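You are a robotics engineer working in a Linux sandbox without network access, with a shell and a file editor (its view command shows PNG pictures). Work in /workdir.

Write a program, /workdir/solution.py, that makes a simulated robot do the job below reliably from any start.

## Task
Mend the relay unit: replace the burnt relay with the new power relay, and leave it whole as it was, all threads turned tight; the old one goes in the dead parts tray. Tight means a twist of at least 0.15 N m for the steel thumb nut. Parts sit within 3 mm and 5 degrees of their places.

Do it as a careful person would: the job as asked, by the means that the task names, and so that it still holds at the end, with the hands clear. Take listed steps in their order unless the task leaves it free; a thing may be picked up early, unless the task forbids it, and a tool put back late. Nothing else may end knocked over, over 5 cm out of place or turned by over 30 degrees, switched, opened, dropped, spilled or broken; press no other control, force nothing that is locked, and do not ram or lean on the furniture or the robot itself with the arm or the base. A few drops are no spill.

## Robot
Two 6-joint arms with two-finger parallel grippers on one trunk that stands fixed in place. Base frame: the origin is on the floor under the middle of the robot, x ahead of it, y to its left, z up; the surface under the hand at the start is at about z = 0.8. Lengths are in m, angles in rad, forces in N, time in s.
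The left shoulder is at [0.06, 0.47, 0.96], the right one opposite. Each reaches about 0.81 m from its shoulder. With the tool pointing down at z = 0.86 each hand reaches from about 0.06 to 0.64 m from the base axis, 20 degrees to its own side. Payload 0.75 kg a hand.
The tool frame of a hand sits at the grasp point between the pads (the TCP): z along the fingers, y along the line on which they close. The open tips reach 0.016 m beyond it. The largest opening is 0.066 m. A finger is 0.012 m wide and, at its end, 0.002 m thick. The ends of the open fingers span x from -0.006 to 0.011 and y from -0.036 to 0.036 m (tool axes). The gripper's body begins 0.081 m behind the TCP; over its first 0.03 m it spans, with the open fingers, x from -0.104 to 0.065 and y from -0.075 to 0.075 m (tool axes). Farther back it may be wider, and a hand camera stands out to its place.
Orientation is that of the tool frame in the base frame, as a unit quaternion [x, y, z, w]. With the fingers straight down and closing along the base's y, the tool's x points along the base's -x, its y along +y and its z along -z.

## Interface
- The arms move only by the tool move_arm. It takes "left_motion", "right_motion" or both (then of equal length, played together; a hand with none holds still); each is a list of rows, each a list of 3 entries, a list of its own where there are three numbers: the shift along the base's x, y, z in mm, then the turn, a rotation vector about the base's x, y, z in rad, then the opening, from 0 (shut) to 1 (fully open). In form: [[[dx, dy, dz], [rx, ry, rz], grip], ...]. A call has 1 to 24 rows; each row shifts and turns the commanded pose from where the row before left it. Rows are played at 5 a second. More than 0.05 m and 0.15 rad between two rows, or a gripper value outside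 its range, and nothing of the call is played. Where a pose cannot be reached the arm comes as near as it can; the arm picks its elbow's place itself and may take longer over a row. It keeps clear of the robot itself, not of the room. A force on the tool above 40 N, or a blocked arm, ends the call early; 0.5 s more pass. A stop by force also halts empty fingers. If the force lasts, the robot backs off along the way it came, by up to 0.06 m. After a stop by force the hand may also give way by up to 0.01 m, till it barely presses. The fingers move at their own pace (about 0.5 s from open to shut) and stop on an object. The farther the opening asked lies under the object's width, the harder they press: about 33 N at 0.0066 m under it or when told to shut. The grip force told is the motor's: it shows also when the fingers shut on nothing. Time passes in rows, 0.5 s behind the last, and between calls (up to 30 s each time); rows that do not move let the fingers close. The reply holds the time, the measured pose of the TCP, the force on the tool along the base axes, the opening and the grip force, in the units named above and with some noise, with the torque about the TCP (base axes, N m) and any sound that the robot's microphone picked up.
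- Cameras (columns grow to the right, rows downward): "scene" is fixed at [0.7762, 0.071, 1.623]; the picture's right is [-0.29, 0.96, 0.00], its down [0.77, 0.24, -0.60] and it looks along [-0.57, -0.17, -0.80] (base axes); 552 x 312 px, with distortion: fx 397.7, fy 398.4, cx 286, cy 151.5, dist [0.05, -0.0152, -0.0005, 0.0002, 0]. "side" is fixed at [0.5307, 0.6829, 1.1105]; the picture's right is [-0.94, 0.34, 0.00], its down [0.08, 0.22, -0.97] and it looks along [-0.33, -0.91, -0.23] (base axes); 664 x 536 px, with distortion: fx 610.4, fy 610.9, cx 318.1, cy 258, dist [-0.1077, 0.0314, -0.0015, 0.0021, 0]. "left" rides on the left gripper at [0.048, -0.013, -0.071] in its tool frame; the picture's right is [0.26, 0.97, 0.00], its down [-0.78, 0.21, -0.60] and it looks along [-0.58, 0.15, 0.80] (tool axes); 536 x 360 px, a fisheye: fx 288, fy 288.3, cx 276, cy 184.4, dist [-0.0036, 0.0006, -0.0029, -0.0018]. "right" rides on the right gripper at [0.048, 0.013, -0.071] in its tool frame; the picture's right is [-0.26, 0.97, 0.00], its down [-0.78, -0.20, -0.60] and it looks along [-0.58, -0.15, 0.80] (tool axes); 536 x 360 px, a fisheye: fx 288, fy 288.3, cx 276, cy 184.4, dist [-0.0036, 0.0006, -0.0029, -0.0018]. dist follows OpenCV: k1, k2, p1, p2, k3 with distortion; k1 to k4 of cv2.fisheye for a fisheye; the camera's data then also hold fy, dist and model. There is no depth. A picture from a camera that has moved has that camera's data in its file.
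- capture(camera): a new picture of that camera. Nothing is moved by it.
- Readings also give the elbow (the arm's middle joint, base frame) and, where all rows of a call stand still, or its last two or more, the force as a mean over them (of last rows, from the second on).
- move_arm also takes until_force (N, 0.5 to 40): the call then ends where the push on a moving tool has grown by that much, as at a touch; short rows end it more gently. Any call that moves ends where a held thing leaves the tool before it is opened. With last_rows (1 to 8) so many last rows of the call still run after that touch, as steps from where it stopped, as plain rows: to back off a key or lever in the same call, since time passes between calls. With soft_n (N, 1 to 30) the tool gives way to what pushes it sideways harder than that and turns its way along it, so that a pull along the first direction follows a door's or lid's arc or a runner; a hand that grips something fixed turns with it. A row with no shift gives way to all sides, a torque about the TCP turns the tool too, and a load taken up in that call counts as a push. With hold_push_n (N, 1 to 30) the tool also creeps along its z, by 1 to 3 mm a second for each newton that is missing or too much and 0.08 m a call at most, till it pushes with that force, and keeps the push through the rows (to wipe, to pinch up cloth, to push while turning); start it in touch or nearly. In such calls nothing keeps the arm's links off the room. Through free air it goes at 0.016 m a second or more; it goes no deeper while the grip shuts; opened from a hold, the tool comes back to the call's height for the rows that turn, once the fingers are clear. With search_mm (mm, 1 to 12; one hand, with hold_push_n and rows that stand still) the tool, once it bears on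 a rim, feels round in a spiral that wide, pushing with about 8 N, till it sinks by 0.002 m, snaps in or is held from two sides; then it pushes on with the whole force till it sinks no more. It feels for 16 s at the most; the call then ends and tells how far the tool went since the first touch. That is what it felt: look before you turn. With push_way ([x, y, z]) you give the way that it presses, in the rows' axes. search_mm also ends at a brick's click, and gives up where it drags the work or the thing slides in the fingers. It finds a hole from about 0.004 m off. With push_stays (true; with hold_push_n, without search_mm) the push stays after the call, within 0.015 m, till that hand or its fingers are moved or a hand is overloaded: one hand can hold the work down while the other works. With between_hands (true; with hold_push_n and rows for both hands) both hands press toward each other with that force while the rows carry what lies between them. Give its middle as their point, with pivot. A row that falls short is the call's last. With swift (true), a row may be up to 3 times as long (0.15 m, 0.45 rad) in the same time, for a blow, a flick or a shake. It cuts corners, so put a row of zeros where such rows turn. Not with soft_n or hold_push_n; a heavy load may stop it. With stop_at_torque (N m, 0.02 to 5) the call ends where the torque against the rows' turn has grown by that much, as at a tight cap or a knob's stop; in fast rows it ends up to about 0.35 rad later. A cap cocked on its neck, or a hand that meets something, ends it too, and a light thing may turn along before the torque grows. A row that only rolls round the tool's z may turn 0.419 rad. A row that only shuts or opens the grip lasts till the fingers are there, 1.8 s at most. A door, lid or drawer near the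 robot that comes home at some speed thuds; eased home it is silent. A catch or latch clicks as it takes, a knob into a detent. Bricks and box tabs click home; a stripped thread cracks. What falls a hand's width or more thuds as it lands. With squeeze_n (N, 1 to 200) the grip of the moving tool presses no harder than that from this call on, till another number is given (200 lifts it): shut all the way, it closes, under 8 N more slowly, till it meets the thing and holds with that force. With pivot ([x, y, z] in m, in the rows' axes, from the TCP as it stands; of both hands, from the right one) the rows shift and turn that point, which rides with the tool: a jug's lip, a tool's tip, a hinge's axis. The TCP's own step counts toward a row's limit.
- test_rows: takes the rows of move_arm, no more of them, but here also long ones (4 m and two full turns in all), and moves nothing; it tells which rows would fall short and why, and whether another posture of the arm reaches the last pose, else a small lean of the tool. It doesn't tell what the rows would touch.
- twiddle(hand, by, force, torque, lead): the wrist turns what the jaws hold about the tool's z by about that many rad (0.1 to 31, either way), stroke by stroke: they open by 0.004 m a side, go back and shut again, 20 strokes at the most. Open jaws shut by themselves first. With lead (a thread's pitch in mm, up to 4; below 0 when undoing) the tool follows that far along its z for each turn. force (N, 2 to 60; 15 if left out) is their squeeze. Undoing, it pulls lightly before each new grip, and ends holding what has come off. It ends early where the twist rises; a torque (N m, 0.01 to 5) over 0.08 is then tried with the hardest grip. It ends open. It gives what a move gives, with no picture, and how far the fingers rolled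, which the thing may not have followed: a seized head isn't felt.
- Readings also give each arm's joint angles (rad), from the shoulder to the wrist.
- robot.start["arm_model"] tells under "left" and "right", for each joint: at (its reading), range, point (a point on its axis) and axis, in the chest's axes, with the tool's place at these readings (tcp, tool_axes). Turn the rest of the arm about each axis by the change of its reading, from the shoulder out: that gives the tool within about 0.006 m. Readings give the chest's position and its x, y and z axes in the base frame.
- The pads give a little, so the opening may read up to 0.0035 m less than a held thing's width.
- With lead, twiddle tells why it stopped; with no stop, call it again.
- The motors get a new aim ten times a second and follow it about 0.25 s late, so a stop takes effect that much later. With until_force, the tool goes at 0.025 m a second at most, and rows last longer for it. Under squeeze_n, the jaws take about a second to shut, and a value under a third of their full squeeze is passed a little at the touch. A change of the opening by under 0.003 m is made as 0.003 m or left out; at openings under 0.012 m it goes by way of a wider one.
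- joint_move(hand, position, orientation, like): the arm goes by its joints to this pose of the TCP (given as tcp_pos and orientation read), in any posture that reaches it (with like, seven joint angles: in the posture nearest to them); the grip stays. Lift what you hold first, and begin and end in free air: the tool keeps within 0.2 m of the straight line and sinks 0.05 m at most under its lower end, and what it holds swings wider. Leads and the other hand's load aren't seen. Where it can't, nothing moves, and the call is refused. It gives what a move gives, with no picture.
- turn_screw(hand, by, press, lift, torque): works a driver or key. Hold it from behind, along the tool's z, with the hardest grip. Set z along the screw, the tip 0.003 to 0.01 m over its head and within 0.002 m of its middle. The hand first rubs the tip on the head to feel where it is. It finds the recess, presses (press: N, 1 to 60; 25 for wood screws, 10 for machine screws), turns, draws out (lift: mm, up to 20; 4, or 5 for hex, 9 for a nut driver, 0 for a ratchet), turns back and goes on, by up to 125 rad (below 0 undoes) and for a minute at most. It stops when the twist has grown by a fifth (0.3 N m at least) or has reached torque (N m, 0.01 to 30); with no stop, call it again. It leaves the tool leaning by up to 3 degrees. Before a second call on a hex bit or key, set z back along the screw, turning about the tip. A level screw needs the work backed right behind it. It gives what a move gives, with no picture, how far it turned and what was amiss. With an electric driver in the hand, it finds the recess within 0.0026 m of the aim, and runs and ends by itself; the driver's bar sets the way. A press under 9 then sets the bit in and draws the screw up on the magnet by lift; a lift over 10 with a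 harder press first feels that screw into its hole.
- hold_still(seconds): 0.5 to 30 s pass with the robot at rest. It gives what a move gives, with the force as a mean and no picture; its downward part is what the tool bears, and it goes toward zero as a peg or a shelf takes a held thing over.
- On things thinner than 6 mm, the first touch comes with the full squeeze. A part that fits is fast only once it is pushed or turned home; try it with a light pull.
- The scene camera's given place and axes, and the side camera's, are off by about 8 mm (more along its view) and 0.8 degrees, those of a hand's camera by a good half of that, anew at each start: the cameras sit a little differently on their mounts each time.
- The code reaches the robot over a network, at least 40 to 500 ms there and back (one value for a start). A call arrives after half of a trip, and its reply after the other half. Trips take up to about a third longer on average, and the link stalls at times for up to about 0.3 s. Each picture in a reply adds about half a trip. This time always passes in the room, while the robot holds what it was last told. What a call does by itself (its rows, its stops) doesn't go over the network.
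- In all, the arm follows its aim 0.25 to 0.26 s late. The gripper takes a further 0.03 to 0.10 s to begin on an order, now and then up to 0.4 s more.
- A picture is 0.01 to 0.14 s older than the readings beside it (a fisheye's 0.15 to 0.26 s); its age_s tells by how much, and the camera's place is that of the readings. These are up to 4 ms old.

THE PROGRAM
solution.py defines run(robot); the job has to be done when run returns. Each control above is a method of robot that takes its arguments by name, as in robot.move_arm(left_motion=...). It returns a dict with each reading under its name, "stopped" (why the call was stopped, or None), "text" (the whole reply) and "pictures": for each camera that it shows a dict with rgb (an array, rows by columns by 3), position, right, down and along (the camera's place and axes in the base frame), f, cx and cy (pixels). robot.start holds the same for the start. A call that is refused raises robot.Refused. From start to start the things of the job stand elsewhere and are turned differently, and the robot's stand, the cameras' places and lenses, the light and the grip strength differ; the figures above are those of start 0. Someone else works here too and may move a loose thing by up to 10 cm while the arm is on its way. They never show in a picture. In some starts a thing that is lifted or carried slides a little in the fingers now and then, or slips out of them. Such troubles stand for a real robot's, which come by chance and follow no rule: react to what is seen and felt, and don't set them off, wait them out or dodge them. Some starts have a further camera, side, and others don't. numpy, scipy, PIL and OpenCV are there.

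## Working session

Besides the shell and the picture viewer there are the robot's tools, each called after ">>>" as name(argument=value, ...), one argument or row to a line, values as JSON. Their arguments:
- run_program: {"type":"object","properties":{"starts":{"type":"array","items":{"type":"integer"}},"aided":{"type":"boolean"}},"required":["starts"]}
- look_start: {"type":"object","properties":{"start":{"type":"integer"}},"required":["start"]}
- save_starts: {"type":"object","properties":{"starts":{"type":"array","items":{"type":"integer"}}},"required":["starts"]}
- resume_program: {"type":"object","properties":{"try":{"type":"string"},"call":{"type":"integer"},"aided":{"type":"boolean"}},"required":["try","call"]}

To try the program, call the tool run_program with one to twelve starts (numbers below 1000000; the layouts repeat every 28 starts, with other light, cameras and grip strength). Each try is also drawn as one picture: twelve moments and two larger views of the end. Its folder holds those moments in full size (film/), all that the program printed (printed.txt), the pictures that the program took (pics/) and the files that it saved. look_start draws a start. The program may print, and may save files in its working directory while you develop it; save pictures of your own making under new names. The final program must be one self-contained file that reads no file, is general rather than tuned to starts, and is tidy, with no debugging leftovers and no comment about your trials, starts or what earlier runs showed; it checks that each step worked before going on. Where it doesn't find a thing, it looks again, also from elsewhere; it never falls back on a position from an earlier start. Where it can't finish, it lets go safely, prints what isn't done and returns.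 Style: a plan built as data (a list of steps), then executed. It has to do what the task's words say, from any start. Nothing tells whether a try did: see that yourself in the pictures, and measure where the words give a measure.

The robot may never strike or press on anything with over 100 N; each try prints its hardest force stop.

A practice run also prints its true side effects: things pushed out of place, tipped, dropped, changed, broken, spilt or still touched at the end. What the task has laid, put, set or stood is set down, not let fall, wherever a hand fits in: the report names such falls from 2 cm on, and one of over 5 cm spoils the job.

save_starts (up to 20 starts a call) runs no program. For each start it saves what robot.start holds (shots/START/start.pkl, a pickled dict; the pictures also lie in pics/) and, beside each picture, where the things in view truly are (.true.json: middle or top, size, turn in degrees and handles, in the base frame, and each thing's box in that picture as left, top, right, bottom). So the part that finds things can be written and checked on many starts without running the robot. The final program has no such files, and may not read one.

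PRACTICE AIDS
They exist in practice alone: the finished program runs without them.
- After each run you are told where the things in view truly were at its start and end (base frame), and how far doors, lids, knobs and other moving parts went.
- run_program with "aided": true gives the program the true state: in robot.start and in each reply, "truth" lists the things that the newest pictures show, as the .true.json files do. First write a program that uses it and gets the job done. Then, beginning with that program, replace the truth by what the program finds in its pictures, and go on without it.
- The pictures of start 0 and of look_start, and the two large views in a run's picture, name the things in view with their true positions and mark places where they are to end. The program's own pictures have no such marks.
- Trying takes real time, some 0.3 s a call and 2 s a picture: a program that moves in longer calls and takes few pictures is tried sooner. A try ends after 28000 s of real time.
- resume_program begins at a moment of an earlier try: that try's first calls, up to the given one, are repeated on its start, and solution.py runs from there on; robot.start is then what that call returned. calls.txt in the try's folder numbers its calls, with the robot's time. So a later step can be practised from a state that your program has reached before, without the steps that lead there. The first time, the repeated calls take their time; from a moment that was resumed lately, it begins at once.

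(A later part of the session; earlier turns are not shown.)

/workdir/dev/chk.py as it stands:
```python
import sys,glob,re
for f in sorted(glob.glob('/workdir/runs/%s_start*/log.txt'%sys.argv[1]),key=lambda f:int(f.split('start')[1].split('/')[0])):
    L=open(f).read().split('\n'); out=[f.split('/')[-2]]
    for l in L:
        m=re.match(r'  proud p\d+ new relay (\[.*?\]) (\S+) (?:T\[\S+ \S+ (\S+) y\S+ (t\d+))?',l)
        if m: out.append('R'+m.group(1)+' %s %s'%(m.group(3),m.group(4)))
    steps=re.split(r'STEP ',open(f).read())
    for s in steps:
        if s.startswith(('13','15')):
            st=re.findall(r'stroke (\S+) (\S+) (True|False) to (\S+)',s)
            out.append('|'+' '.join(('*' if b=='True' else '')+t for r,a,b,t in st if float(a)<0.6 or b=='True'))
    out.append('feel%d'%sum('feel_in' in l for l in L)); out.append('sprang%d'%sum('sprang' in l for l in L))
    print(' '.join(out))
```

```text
start 144: the program ran to its end; ended at 1533 s after 1041 calls; force stops 0; side effects: none; picture: runs/055_start144/film.png
truly, at the start (base frame, m): relay unit middle [0.49, -0.139, 0.849], turned -70.0 degrees; unit cover middle [0.49, -0.139, 0.864], turned -70.0 degrees; power relay middle [0.461, -0.309, 0.822], turned 107.0 degrees; steel thumb nut middle [0.478, -0.069, 0.892], turned -70.0 degrees; steel thumb nut middle [0.525, -0.201, 0.892], turned -70.0 degrees; dead parts tray top [0.524, 0.102, 0.804], turned -115.0 degrees; dead parts tray middle [0.524, 0.102, 0.812], turned -115.0 degrees; relay holder middle [0.476, -0.334, 0.814], turned -73.0 degrees; jumper board middle [0.667, -0.033, 0.811], turned -73.0 degrees; tin signal modulator middle [0.678, -0.243, 0.813], turned -98.0 degrees; 20-pin memory chip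 marked 006 middle [0.654, -0.15, 0.805], turned -102.0 degrees; chip tester power switch middle [0.667, 0.294, 0.845], slid to 0.0 (shut 0.0, open 0.012); red wire middle [0.681, -0.267, 0.803]; 20-pin memory chip marked 005 middle [0.664, -0.151, 0.805], turned -112.0 degrees; edge connector adapter middle [0.65, -0.099, 0.804], turned -95.0 degrees; orange wire middle [0.689, -0.266, 0.805]
truly, at the end (base frame, m): relay unit middle [0.485, -0.141, 0.849], turned -69.0 degrees; unit cover middle [0.484, -0.141, 0.864], turned -69.0 degrees; power relay middle [0.442, -0.106, 0.855], turned -69.0 degrees; power relay middle [0.458, -0.151, 0.855], turned -69.0 degrees; steel thumb nut middle [0.561, -0.443, 0.807], turned -60.0 degrees; steel thumb nut middle [0.521, -0.202, 0.898], turned -31.0 degrees; burnt relay middle [0.523, 0.107, 0.816], turned -128.0 degrees; dead parts tray top [0.524, 0.103, 0.804], turned -115.0 degrees; relay holder middle [0.476, -0.334, 0.814], turned -73.0 degrees; 20-pin memory chip marked 006 middle [0.654, -0.15, 0.805], turned -102.0 degrees; 20-pin memory chip marked 005 middle [0.664, -0.151, 0.805], turned -112.0 degrees; tin signal modulator middle [0.678, -0.243, 0.813], turned -98.0 degrees; 16-pin memory chip middle [0.678, -0.154, 0.805], turned -98.0 degrees; edge connector adapter middle [0.65, -0.099, 0.804], turned -95.0 degrees; red wire middle [0.681, -0.267, 0.803]; orange wire middle [0.689, -0.266, 0.805]
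truly, parts that move: chip tester power switch slides from 0 (shut) to 12 (open) mm: 0 at the start, 0 to 0 on the way, 0 at the end; cell contact slider slides from 0 (shut) to 7 (open) mm: 0 at the start, 0 to 0 on the way, 0 at the end; cell tester load key slides from 0 (shut) to 2 (open) mm: -0 at the start, -0 to -0 on the way, -0 at the end; sprung cell contact slides from 0 (shut) to 4 (open) mm: -0 at the start, -0 to -0 on the way, -0 at the end; chip tester test key slides from 0 (shut) to 2 (open) mm: -0 at the start, -0 to -0 on the way, -0 at the end; test socket lid turns from 0 (shut) to 105 (open) degrees: -0 at the start, -0 to -0 on the way, -0 at the end
Could not stand the new relay up: the new relay slipped out of the right hand.
Could not take off the cover: the cover slipped out of the right hand.
Could not plug in the new relay: the new relay slipped out of the right hand.
Could not put the cover on: the cover slipped out of the right hand.
Done #1041 t1533

start 145: the program ran to its end; ended at 1479 s after 1029 calls; force stops 0; side effects: none; picture: runs/055_start145/film.png
truly, at the start (base frame, m): relay unit middle [0.288, -0.027, 0.849], turned -91.0 degrees; unit cover middle [0.288, -0.027, 0.864], turned -91.0 degrees; power relay middle [0.415, -0.142, 0.818], turned 48.0 degrees; steel thumb nut middle [0.301, 0.043, 0.892], turned -91.0 degrees; steel thumb nut middle [0.299, -0.097, 0.892], turned -91.0 degrees; dead parts tray top [0.375, 0.235, 0.804], turned -46.0 degrees; dead parts tray middle [0.375, 0.235, 0.812], turned -46.0 degrees; relay holder middle [0.4, -0.194, 0.814], turned -96.0 degrees; edge connector adapter middle [0.55, 0.101, 0.804], turned -95.0 degrees; jumper board middle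 [0.567, 0.167, 0.811], turned -73.0 degrees; 20-pin memory chip marked 006 middle [0.554, 0.05, 0.805], turned -102.0 degrees; 20-pin memory chip marked 005 middle [0.564, 0.049, 0.805], turned -112.0 degrees; 16-pin memory chip middle [0.578, 0.046, 0.805], turned -98.0 degrees; clear relay middle [0.598, 0.092, 0.812], turned -83.0 degrees; cell contact slider middle [0.55, -0.309, 0.839], slid to 0.0 (shut 0.0, open 0.007); tin signal modulator middle [0.578, -0.043, 0.813], turned -98.0 degrees
truly, at the end (base frame, m): relay unit middle [0.285, -0.03, 0.849], turned -90.0 degrees; unit cover middle [0.285, -0.03, 0.864], turned -89.0 degrees; power relay middle [0.257, 0.018, 0.855], turned -90.0 degrees; power relay middle [0.257, -0.03, 0.855], turned -90.0 degrees; steel thumb nut middle [0.437, 0.404, 0.807], turned -3.0 degrees; steel thumb nut middle [0.298, -0.1, 0.898], turned -49.0 degrees; burnt relay middle [0.371, 0.238, 0.816], turned -128.0 degrees; dead parts tray top [0.375, 0.235, 0.804], turned -46.0 degrees; relay holder middle [0.4, -0.194, 0.814], turned -96.0 degrees; tin signal modulator middle [0.578, -0.043, 0.813], turned -98.0 degrees; red wire middle [0.581, -0.067, 0.803]; orange wire middle [0.589, -0.066, 0.805]; blue wire middle [0.59, -0.081, 0.804]; 20-pin memory chip marked 006 middle [0.554, 0.05, 0.805], turned -102.0 degrees; chip tester power switch middle [0.567, 0.494, 0.845], slid to 0.0 (shut 0.0, open 0.012); chip tester test key middle [0.568, 0.562, 0.84], slid to -0.0 (shut 0.0, open 0.002)
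truly, parts that move: cell contact slider slides from 0 (shut) to 7 (open) mm: 0 at the start, 0 to 0 on the way, 0 at the end; chip tester test key slides from 0 (shut) to 2 (open) mm: -0 at the start, -0 to -0 on the way, -0 at the end; chip tester power switch slides from 0 (shut) to 12 (open) mm: 0 at the start, 0 to 0 on the way, 0 at the end; test socket lid turns from 0 (shut) to 105 (open) degrees: -0 at the start, -0 to -0 on the way, -0 at the end; cell tester load key slides from 0 (shut) to 2 (open) mm: -0 at the start, -0 to -0 on the way, -0 at the end; sprung cell contact slides from 0 (shut) to 4 (open) mm: -0 at the start, -0 to -0 on the way, -0 at the end
Could not stand the new relay up: the new relay slipped out of the right hand.
Could not take off the cover: the cover slipped out of the right hand.
Could not plug in the new relay: the new relay slipped out of the right hand.
Could not put the cover on: the cover slipped out of the right hand.
Done #1029 t1479

start 146: the program ran to its end; ended at 1575 s after 962 calls; force stops 0; side effects: none; picture: runs/055_start146/film.png
truly, at the start (base frame, m): relay unit middle [0.456, -0.169, 0.849], turned -75.0 degrees; unit cover middle [0.456, -0.169, 0.864], turned -75.0 degrees; power relay middle [0.555, -0.331, 0.822], turned -124.0 degrees; steel thumb nut middle [0.45, -0.098, 0.892], turned -75.0 degrees; steel thumb nut middle [0.485, -0.234, 0.892], turned -75.0 degrees; dead parts tray top [0.521, 0.106, 0.804], turned -120.0 degrees; dead parts tray middle [0.521, 0.106, 0.812], turned -120.0 degrees; relay holder middle [0.542, -0.363, 0.814], turned -92.0 degrees; jumper board middle [0.667, -0.033, 0.811], turned -73.0 degrees; edge connector adapter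 middle [0.65, -0.099, 0.804], turned -95.0 degrees; 20-pin memory chip marked 006 middle [0.654, -0.15, 0.805], turned -102.0 degrees; 20-pin memory chip marked 005 middle [0.664, -0.151, 0.805], turned -112.0 degrees; clear relay middle [0.698, -0.108, 0.812], turned -83.0 degrees; 16-pin memory chip middle [0.678, -0.154, 0.805], turned -98.0 degrees; printer port bracket middle [0.727, -0.022, 0.813], turned -82.0 degrees
truly, at the end (base frame, m): relay unit middle [0.452, -0.171, 0.849], turned -75.0 degrees; unit cover middle [0.452, -0.171, 0.864], turned -75.0 degrees; power relay middle [0.413, -0.132, 0.855], turned -75.0 degrees; power relay middle [0.425, -0.178, 0.855], turned -75.0 degrees; steel thumb nut middle [0.551, -0.505, 0.807], turned -93.0 degrees; steel thumb nut middle [0.482, -0.235, 0.898], turned -44.0 degrees; burnt relay middle [0.52, 0.109, 0.816], turned -129.0 degrees; dead parts tray top [0.521, 0.106, 0.804], turned -120.0 degrees; relay holder middle [0.542, -0.363, 0.814], turned -92.0 degrees; 20-pin memory chip marked 006 middle [0.654, -0.15, 0.805], turned -102.0 degrees; tin signal modulator middle [0.678, -0.243, 0.813], turned -98.0 degrees; 20-pin memory chip marked 005 middle [0.664, -0.151, 0.805], turned -112.0 degrees; red wire middle [0.681, -0.267, 0.803]; orange wire middle [0.689, -0.266, 0.805]; 16-pin memory chip middle [0.678, -0.154, 0.805], turned -98.0 degrees; blue wire middle [0.69, -0.281, 0.804]
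truly, parts that move: cell contact slider slides from 0 (shut) to 7 (open) mm: 0 at the start, 0 to 0 on the way, 0 at the end; cell tester load key slides from 0 (shut) to 2 (open) mm: -0 at the start, -0 to -0 on the way, -0 at the end; chip tester test key slides from 0 (shut) to 2 (open) mm: -0 at the start, -0 to -0 on the way, -0 at the end; chip tester power switch slides from 0 (shut) to 12 (open) mm: 0 at the start, 0 to 0 on the way, 0 at the end; sprung cell contact slides from 0 (shut) to 4 (open) mm: -0 at the start, -0 to -0 on the way, -0 at the end; test socket lid turns from 0 (shut) to 105 (open) degrees: -0 at the start, -0 to -0 on the way, -0 at the end
Could not take off the cover: the cover slipped out of the right hand.
Could not plug in the new relay: the new relay slipped out of the right hand.
Could not put the cover on: the cover slipped out of the right hand.
Done #962 t1575

start 147: the program ran to its end; ended at 1478 s after 1030 calls; force stops 0; side effects: none; picture: runs/055_start147/film.png
truly, at the start (base frame, m): relay unit middle [0.349, -0.061, 0.849], turned -48.0 degrees; unit cover middle [0.349, -0.061, 0.864], turned -48.0 degrees; power relay middle [0.38, -0.2, 0.822], turned -100.0 degrees; steel thumb nut middle [0.311, -0.001, 0.892], turned -48.0 degrees; steel thumb nut middle [0.405, -0.106, 0.892], turned -48.0 degrees; dead parts tray top [0.414, 0.18, 0.804], turned -94.0 degrees; dead parts tray middle [0.414, 0.18, 0.812], turned -94.0 degrees; relay holder middle [0.411, -0.247, 0.814], turned -108.0 degrees; jumper board middle [0.567, 0.067, 0.811], turned -73.0 degrees; edge connector adapter middle [0.55, 0.002, 0.804], turned -95.0 degrees; 20-pin memory chip marked 006 middle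 [0.554, -0.049, 0.805], turned -102.0 degrees; 20-pin memory chip marked 005 middle [0.564, -0.05, 0.805], turned -112.0 degrees; clear relay middle [0.598, -0.008, 0.812], turned -83.0 degrees; 16-pin memory chip middle [0.578, -0.054, 0.805], turned -98.0 degrees; printer port bracket middle [0.627, 0.078, 0.813], turned -82.0 degrees; tin signal modulator middle [0.578, -0.143, 0.813], turned -98.0 degrees
truly, at the end (base frame, m): relay unit middle [0.346, -0.067, 0.849], turned -48.0 degrees; unit cover middle [0.346, -0.066, 0.864], turned -48.0 degrees; power relay middle [0.293, -0.049, 0.855], turned -48.0 degrees; power relay middle [0.325, -0.085, 0.855], turned -48.0 degrees; steel thumb nut middle [0.313, -0.34, 0.807], turned -44.0 degrees; steel thumb nut middle [0.401, -0.111, 0.898], turned -10.0 degrees; burnt relay middle [0.411, 0.185, 0.816], turned -129.0 degrees; dead parts tray top [0.414, 0.18, 0.804], turned -94.0 degrees; relay holder middle [0.411, -0.247, 0.814], turned -108.0 degrees; 20-pin memory chip marked 006 middle [0.554, -0.049, 0.805], turned -102.0 degrees; 20-pin memory chip marked 005 middle [0.564, -0.05, 0.805], turned -112.0 degrees; tin signal modulator middle [0.578, -0.143, 0.813], turned -98.0 degrees; 16-pin memory chip middle [0.578, -0.054, 0.805], turned -98.0 degrees; edge connector adapter middle [0.55, 0.002, 0.804], turned -95.0 degrees; red wire middle [0.581, -0.167, 0.803]; orange wire middle [0.589, -0.166, 0.805]
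truly, parts that move: cell contact slider slides from 0 (shut) to 7 (open) mm: 0 at the start, 0 to 0 on the way, 0 at the end; cell tester load key slides from 0 (shut) to 2 (open) mm: -0 at the start, -0 to -0 on the way, -0 at the end; chip tester test key slides from 0 (shut) to 2 (open) mm: -0 at the start, -0 to -0 on the way, -0 at the end; chip tester power switch slides from 0 (shut) to 12 (open) mm: 0 at the start, 0 to 0 on the way, 0 at the end; test socket lid turns from 0 (shut) to 105 (open) degrees: -0 at the start, -0 to -0 on the way, -0 at the end
Could not take off the cover: the cover slipped out of the right hand.
Could not plug in the new relay: the new relay slipped out of the right hand.
Could not put the cover on: the cover slipped out of the right hand.
Could not put the cover on: the cover slipped out of the right hand.
Done #1030 t1478

start 149: the program ran to its end; ended at 1097 s after 738 calls; force stops 0; side effects: none; picture: runs/055_start149/film.png
truly, at the start (base frame, m): relay unit middle [0.338, -0.196, 0.849], turned -81.0 degrees; unit cover middle [0.338, -0.196, 0.864], turned -81.0 degrees; power relay middle [0.373, -0.364, 0.833], turned -106.0 degrees; steel thumb nut middle [0.339, -0.125, 0.892], turned -81.0 degrees; steel thumb nut middle [0.361, -0.263, 0.892], turned -81.0 degrees; dead parts tray top [0.388, 0.028, 0.804], turned 169.0 degrees; dead parts tray middle [0.388, 0.028, 0.812], turned 169.0 degrees; relay holder middle [0.371, -0.363, 0.814], turned -106.0 degrees; jumper board middle [0.567, -0.033, 0.811], turned -73.0 degrees; edge connector adapter middle [0.55, -0.099, 0.804], turned -95.0 degrees; 20-pin memory chip marked 006 middle [0.554, -0.15, 0.805], turned -102.0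 degrees; cell contact slider middle [0.55, -0.509, 0.839], slid to 0.0 (shut 0.0, open 0.007); 20-pin memory chip marked 005 middle [0.564, -0.151, 0.805], turned -112.0 degrees; clear relay middle [0.598, -0.108, 0.812], turned -83.0 degrees; 16-pin memory chip middle [0.578, -0.154, 0.805], turned -98.0 degrees; printer port bracket middle [0.627, -0.022, 0.813], turned -82.0 degrees
truly, at the end (base frame, m): relay unit middle [0.336, -0.198, 0.849], turned -80.0 degrees; unit cover middle [0.335, -0.198, 0.864], turned -80.0 degrees; power relay middle [0.308, -0.203, 0.855], turned -80.0 degrees; power relay middle [0.316, -0.25, 0.855], turned -80.0 degrees; steel thumb nut middle [0.477, -0.453, 0.807], turned -89.0 degrees; steel thumb nut middle [0.359, -0.265, 0.898], turned -43.0 degrees; burnt relay middle [0.386, 0.029, 0.816], turned -145.0 degrees; dead parts tray top [0.388, 0.028, 0.804], turned 169.0 degrees; relay holder middle [0.371, -0.362, 0.814], turned -106.0 degrees; tin signal modulator middle [0.578, -0.243, 0.813], turned -98.0 degrees; red wire middle [0.581, -0.267, 0.803]; 20-pin memory chip marked 006 middle [0.554, -0.15, 0.805], turned -102.0 degrees; orange wire middle [0.589, -0.266, 0.805]; blue wire middle [0.59, -0.281, 0.804]; 20-pin memory chip marked 005 middle [0.564, -0.151, 0.805], turned -112.0 degrees; black wire middle [0.6, -0.272, 0.807]
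truly, parts that move: cell contact slider slides from 0 (shut) to 7 (open) mm: 0 at the start, 0 to 0 on the way, 0 at the end; cell tester load key slides from 0 (shut) to 2 (open) mm: -0 at the start, -0 to -0 on the way, -0 at the end; chip tester test key slides from 0 (shut) to 2 (open) mm: -0 at the start, -0 to -0 on the way, -0 at the end; chip tester power switch slides from 0 (shut) to 12 (open) mm: 0 at the start, 0 to 0 on the way, 0 at the end; test socket lid turns from 0 (shut) to 105 (open) degrees: -0 at the start, -0 to -0 on the way, -0 at the end; sprung cell contact slides from 0 (shut) to 4 (open) mm: -0 at the start, -0 to -0 on the way, -0 at the end
Could not take off the cover: the cover slipped out of the right hand.
Could not put the cover on: the cover slipped out of the right hand.
Done #738 t1097
```

```bash
cd /workdir && ls && wc -l src/*.py && cat dev/x.py && cat mk.sh && python3 dev/chk.py 055 | tail -60
```

```text
__pycache__
dev
grid.py
lay.py
lay2.py
mk.sh
mont.py
mont2.py
pics
runs
shots
solution.py
src
start0
v
   93 src/a_geom.py
  497 src/b_vision.py
  147 src/b_vision2.py
  293 src/c_arm.py
   51 src/d_cal.py
  189 src/e_hand.py
  834 src/f_job.py
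 2104 total
STOP=13
DROPS={2:(0.02,1.0),6:(0.01,0.8),10:(0.02,0.6),11:(0.02,0.8)}
#!/bin/bash
cd /workdir; cat src/[a-y]_*.py dev/dbg.py "$@" > solution.py; python3 -m py_compile solution.py
055_start136 R[-1.2 -2.5 0.9] 855 t4 R[-0.2 -0.2 1.2] 856 t0 feel1 sprang5
055_start137 R[1.5 2.5 -5.1] 859 t9 R[-0.4 0.6 1.9] 855 t2 feel1 sprang8
055_start138 feel0 sprang2
055_start140 R[-0.3 -0.4 0.2] 855 t1 feel0 sprang4
055_start141 R[-0.4 -0.4 0.2] 855 t1 feel1 sprang5
055_start142 R[-0.0 -0.0 -0.3] 855 t0 feel1 sprang3
055_start143 R[-1.1 -0.5 5.9] 860 t2 R[-0.4 -0.3 0.5] 855 t1 feel2 sprang6
055_start144 R[-0.7 -0.2 0.1] 855 t1 feel1 sprang7
055_start145 R[0.2 0.0 0.1] 855 t0 feel1 sprang4
055_start146 R[-0.1 -0.1 0.3] 855 t0 feel2 sprang3
055_start147 R[-0.6 -0.5 0.1] 855 t1 feel2 sprang1
055_start149 R[0.2 -0.2 0.1] 855 t0 feel2 sprang7
```

```bash
cd /workdir && tail -120 runs/055_start138/log.txt | cut -c1-220
```

```text
  grasp right thumb nut w 0.022 f 29.6 hold [-0.6 -1.1 19.4] moved [-0.8 0.4 -0.3] #267 t414
   creep r [0.0 0.0 13.0] True went [0.6 0.3 14.9] F [-5.5 -6.  -3.3] #275 t422
   look p047 thumb nut dhold [-1.4 0.8 1.7 1.7 10.7 0.0] hold [-1.9 -0.3 21.1] fit 0.85/52 T[456 -467 829 y-98.0 t0]
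   creep r [-0.0 -0.0 -12.9] True went [1.0 -0.1 -13.4] F [1.5 0.5 3.1] #282 t433
   creep r [-0.0 -0.0 -20.0] False went [1.2 0.5 -8.7] F [3.  1.1 7.5] #287 t438
  release right thumb nut [456.0 -463.2 798.8] z [11.5 0.2 999.9] #289 t441
STEP 5 take off the right nut #289 t441
   see p048 relay unit OK 0.94/222 d [-0.3 0.1 0.8 -7.8 6.5 -2.0] at [382.4 -123.4 800.4] -81.5 T[388 -127 849 y-82.0 t0]
   see p049 relay unit OK 0.92/152 d [-0.1 1.1 -0.0 9.8 -2.5 1.9] at [382.3 -122.3 800.4] -81.4 T[388 -127 849 y-82.0 t0]
   axis changed by [4.2 -0.9 0.2] sag [12.8 10.6 0.3] tool z [3.3 -9.9 -999.9]
   creep r [-0.1 -0.3 -21.9] True went [-0.4 0.8 -22.4] F [1.4 1.6 2.8] #308 t464
   see p050 relay unit OK 0.79/166 d [1.1 -1.9 -0.3 -2.9 -2.1 -3.9] at [383.4 -124.2 800.1] -81.6 T[388 -127 849 y-82.0 t0]
   stroke 0.9 -5.50 False to -5.49 err [-1.6 1.5 -2.1] #317 t477
   from yaw -0
   see p051 relay unit OK 0.77/157 d [0.0 0.1 -0.1 1.9 -0.4 -0.6] at [383.4 -124.1 800.0] -81.7 T[388 -127 849 y-82.0 t0]
   stroke 1.7 -5.50 False to -5.51 err [-2.1 0.9 0.2] #325 t490
   from yaw 41
   see p052 relay unit OK 0.78/162 d [-0.1 0.1 0.1 -2.6 -0.1 1.1] at [383.3 -124.0 800.1] -81.6 T[388 -127 849 y-82.0 t0]
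   stroke 2.6 -5.50 False to -5.50 err [-2.6 1.2 -0.9] #333 t503
   from yaw 91
   see p053 relay unit OK 0.77/159 d [-0.9 -1.0 0.1 -0.9 -0.1 -15.1] at [382.4 -125.1 800.2] -82.5 T[387 -128 849 y-83.0 t0]
   stroke 3.5 -5.50 False to -5.51 err [0.0 -1.0 0.4] #343 t518
   from yaw 135
   see p054 relay unit OK 0.78/160 d [-0.2 -0.3 -0.3 0.3 -0.3 -2.8] at [382.1 -125.4 799.9] -82.6 T[387 -128 849 y-83.0 t0]
   stroke 4.4 -5.50 False to -5.50 err [-0.9 -0.2 -0.3] #351 t532
   from yaw -177
   see p055 relay unit OK 0.79/163 d [0.0 0.3 0.1 0.9 -0.2 -0.9] at [382.2 -125.1 800.0] -82.7 T[387 -128 849 y-83.0 t0]
   stroke 5.2 -5.50 False to -5.49 err [-2.5 -1.3 1.0] #360 t546
   from yaw -133
   see p056 relay unit OK 0.79/158 d [-0.1 -0.6 0.3 -0.4 0.3 -4.0] at [382.1 -125.7 800.2] -82.9 T[387 -128 849 y-83.0 t0]
   stroke 6.0 -5.50 False to -5.50 err [-3.5 0.6 1.3] #368 t558
   from yaw -86
  grasp right thumb nut w 0.0223 f 28.8 hold [-0.2 -1.5 19.5] moved [-1.4 1.4 0.1] #372 t564
   creep r [0.0 0.0 13.0] True went [-1.0 -0.7 13.2] F [ 7.3  5.5 -1.9] #380 t572
   look p057 thumb nut dhold [-0.4 1.1 1.8 2.2 1.0 -0.0] hold [-0.6 -0.4 21.2] fit 0.87/53 T[355 -563 827 y-97.0 t1]
   creep r [-0.0 -0.0 -11.1] True went [0.6 -0.4 -11.0] F [ 0.6 -0.9  1.7] #387 t582
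   creep r [-0.0 -0.0 -20.0] False went [-0.7 0.4 -9.1] F [-5.3  3.1  6.4] #393 t588
  release right thumb nut [353.4 -560.1 799.0] z [12.0 4.5 999.9] #395 t592
STEP 6 take off the cover #395 t592
   see p058 relay unit OK 0.98/183 d [-1.9 0.6 -0.4 1.7 -7.1 -8.7] at [380.2 -125.1 799.8] -83.4 T[386 -129 849 y-83.0 t0]
   see p059 relay unit OK 0.88/148 d [0.3 0.2 -0.2 2.0 -0.8 0.4] at [380.5 -124.8 799.6] -83.4 T[386 -129 849 y-83.0 t0]
   creep r [0.5 0.2 -25.5] True went [0.8 -0.4 -26.5] F [-0.2 -0.9  2.4] #409 t610
  grasp right cover w 0.0127 f 28.9 hold [0.1 1.5 102.1] moved [0.3 -0.3 -0.4] #410 t612
   creep r [0.0 0.0 87.0] True went [0.9 0.1 87.0] F [ 0.2  0.4 -7.4] #422 t626
INJECTED DROP cover [384.9 -213.4 893.6] #424 t628
PRINT #427 t633 Could not take off the cover: the cover slipped out of the right hand. w 0.0127
   sight p062 cover 0.91/979 contrast -0.13 [389.2 -205.5 873.6] tilt 24 head -88 T[394 -210 874 y-88.0 t24] #437 t651
   see p063 cover OK 0.99/158 d [-0.4 -0.6 0.2 -1.6 -1.4 -1.7] at [388.4 -179.9 815.4] -88.2 T[394 -210 874 y-88.0 t24]
   see p064 cover OK 0.88/155 d [-0.1 0.0 0.3 3.2 -0.5 -0.2] at [388.3 -179.9 815.6] -88.2 T[394 -210 874 y-88.0 t24]
   creep r [0.3 9.9 -23.3] True went [0.0 10.3 -23.7] F [0.8 0.9 2.3] #449 t670
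  grasp right cover w 0.0124 f 28.7 hold [1.1 0.7 102.6] moved [0.3 0.5 -0.2] #450 t672
   creep r [0.0 0.0 20.0] True went [0.6 -0.1 20.2] F [-0.8 -0.3 -6.3] #453 t675
   look p065 cover dhold [0.1 -0.7 0.5 6.2 4.1 2.2] hold [1.1 -0.0 103.1] fit 0.91/117 T[393 -210 894 y-89.0 t23]
   creep r [0.0 0.0 51.9] True went [-0.3 -0.4 52.4] F [ 0.2  0.2 -7.3] #462 t685
   look p066 cover dhold [-0.1 -0.1 -0.1 1.5 -0.7 2.6] hold [1.1 -0.1 103.0] fit 0.96/125 T[400 -797 863 y-90.0 t0]
   creep r [-0.0 -0.0 -15.6] True went [0.4 -0.3 -16.3] F [ 0.8 -1.2  1.1] #470 t698
   creep r [-0.0 -0.0 -20.0] False went [1.1 -0.9 -6.7] F [ 5.7 -3.8  6.5] #475 t703
  release right cover [401.4 -794.9 776.6] z [-5.5 -0.6 1000.0] #477 t706
STEP 7 find the burnt relay #477 t706
   see p067 relay unit OK 0.84/476 d [-0.1 -0.3 0.6 -4.0 2.7 0.7] at [380.5 -125.2 800.3] -83.4 T[386 -129 849 y-83.0 t0]
  socket 1 T[359 -132 855 y-83.0 t0]
STEP 8 pull out the burnt relay #482 t715
   see p068 relay unit OK 0.86/375 d [-0.7 0.2 -0.2 0.9 1.7 0.9] at [379.7 -125.0 800.1] -83.3 T[386 -129 849 y-83.0 t0]
   see p069 relay unit OK 0.84/310 d [0.2 -0.2 0.2 -0.4 -0.4 -0.9] at [380.0 -125.2 800.3] -83.4 T[386 -129 849 y-83.0 t0]
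   creep r [0.1 -0.5 -25.5] True went [0.9 -0.5 -25.3] F [ 1.5 -0.3  1.9] #495 t729
  grasp right burnt relay w 0.0229 f 28.8 hold [3.4 1.2 42.7] moved [0.2 0.0 -0.5] #496 t730
   !! #513 t753 ['heard: pop']
   creep r [0.0 0.0 30.0] True went [3.6 0.2 31.8] F [ 7.2  8.1 -0.9] #520 t761
STEP 9 lay the burnt relay in the tray #520 t761
   go off l 0.002 [0.8 0.0 -0.7 -15.5 -19.3 -4.4] #526 t776
  grasp left burnt relay w 0.027 f 29.5 hold [29.2 1.7 5.1] moved [-0.5 -0.5 0.5] #527 t777
  release right burnt relay [405.4 21.5 970.3] z [-140.8 -807.2 573.3] #529 t780
   look p070 burnt relay dhold [0.0 0.0 0.0 0.0 0.0 0.0] hold [29.2 1.7 5.1] fit 0.84/310 T[338 15 1009 y-139.0 t102]
   see p070 dead parts tray OK 0.95/305 d [1.0 -0.5 1.0 -4.0 0.3 0.3] at [427.5 65.9 801.3] -93.8 T[434 61 812 y86.0 t0]
   look p071 burnt relay dhold [0.0 0.0 0.0 0.0 0.0 0.0] hold [29.2 1.7 5.1] fit 0.95/305 T[430 67 832 y-139.0 t90]
   creep l [-0.0 -0.0 -12.6] True went [0.2 0.4 -12.4] F [1.2 0.  2.3] #540 t799
   creep l [-0.0 -0.0 -20.0] False went [1.5 -0.8 -3.9] F [ 3.5 -1.   7.6] #544 t803
   sprang [-2.2 -0.7 -4.3 2.9 1.1 0.5]
  release left burnt relay [411.1 86.7 820.8] z [659.7 -751.5 10.5] #546 t806
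STEP 10 plug in the new relay #550 t810
   see p073 new relay OK 0.91/190 d [-0.1 0.5 1.3 -1.1 -4.2 10.8] at [319.7 -452.9 801.9] 177.4 T[322 -456 822 y177.0 t0]
   see p074 new relay OK 0.90/186 d [0.2 0.0 -0.5 0.3 0.4 -1.3] at [319.9 -452.9 801.4] 177.4 T[322 -456 822 y177.0 t0]
   creep r [0.9 -0.3 -25.4] True went [0.9 -0.3 -25.1] F [ 1.  -0.2  2.6] #564 t829
  grasp right new relay w 0.0229 f 29.2 hold [3.5 -0.3 46.1] moved [-0.1 -0.1 -0.2] #565 t830
   creep r [0.0 0.0 20.0] True went [1.0 -0.1 19.9] F [-0.8  0.8 -4.8] #568 t834
   look p075 new relay dhold [0.1 -0.3 0.4 7.1 -9.2 1.4] hold [3.6 -0.6 46.6] fit 0.92/145 T[323 -456 843 y177.0 t2]
INJECTED DROP new relay [353.6 -139.9 922.5] #573 t842
PRINT #576 t846 Could not plug in the new relay: the new relay slipped out of the right hand. w 0.0229
   match [79, 78, 80] 0.92
  relay p080 new relay False [367.7 -132.0 847.3] axis [0.99 0.1  0.03] head 96 merit 0.92 T[382 -140 847 y14.0 t88] #591 t868
  place new relay right [480.0 -670.0]
  best grip z [-0.19 -0.06 -0.98] y [-0.1   0.99 -0.04] crowd 3 roll 0.7
   creep r [-7.7 -1.6 -39.0] False went [-7.3 -1.8 -33.6] F [ 2.6  1.8 14.4] #602 t885
PRINT #606 t890 Could not plug in the new relay: the right fingers missed the new relay. w 0.0353
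   match [84, 81, 85] 1.00
  relay p085 new relay False [371.1 -130.0 848.9] axis [0.96 0.18 0.23] head 109 merit 1.00 T[385 -140 843 y-172.0 t90] #622 t914
  place new relay right [480.0 -670.0]
  best grip z [-0.45  0.1  -0.89] y [-0.31  0.91  0.26] crowd 4 roll 0.2
   creep r [-18.1 4.0 -35.3] False went [-18.5 4.2 -31.7] F [ 6.4  4.6 10.6] #631 t929
   sprang [1.4 -0.6 -2.1 -3.2 -4.5 0.4]
PRINT #635 t938 Could not plug in the new relay: the right fingers missed the new relay. w 0.0189
   match [89, 86, 90] 0.97
  relay p090 new relay False [375.3 -107.5 847.0] axis [ 0.28 -0.95 -0.12] head -163 merit 0.97 T[349 -87 855 y-82.0 t0] #651 t962
  place new relay right [480.0 -670.0]
  best grip z [ 0.05  0.01 -1.  ] y [-0.96 -0.29 -0.05] crowd 11 roll -1.0
   creep r [1.7 0.6 -39.6] False went [1.7 1.2 -19.7] F [-2.2  0.5 16.1] #663 t982
PRINT #665 t985 Could not plug in the new relay: something is in the way of the right fingers. w 0.0189
   match [94, 91, 95] 0.98
  relay p095 new relay False [375.0 -107.4 847.1] axis [ 0.28 -0.95 -0.15] head 17 merit 0.98 T[349 -87 855 y-82.0 t0] #681 t1008
  place new relay right [480.0 -670.0]
  best grip z [ 0.18  0.06 -0.98] y [-0.94 -0.29 -0.19] crowd 10 roll -0.9
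   creep r [7.6 2.3 -38.5] False went [6.6 1.9 -27.0] F [-5.  -3.9 14.3] #691 t1026
PRINT #693 t1028 Could not plug in the new relay: something is in the way of the right fingers. w 0.0189
   match [99, 96, 100] 0.99
  relay p100 new relay False [374.9 -107.3 847.0] axis [ 0.29 -0.95 -0.13] head -162 merit 0.99 T[349 -87 855 y-82.0 t0] #709 t1052
  place new relay right [480.0 -670.0]
  best grip z [ 0.06  0.02 -1.  ] y [-0.95 -0.3  -0.07] crowd 10 roll -1.0
   creep r [2.4 1.5 -39.7] False went [2.6 1.7 -19.8] F [-4.  -2.9 14.4] #719 t1070
PRINT #721 t1073 Could not plug in the new relay: something is in the way of the right fingers. w 0.0189
PRINT #723 t1079 Not done: plug in the new relay w 0.0189
```

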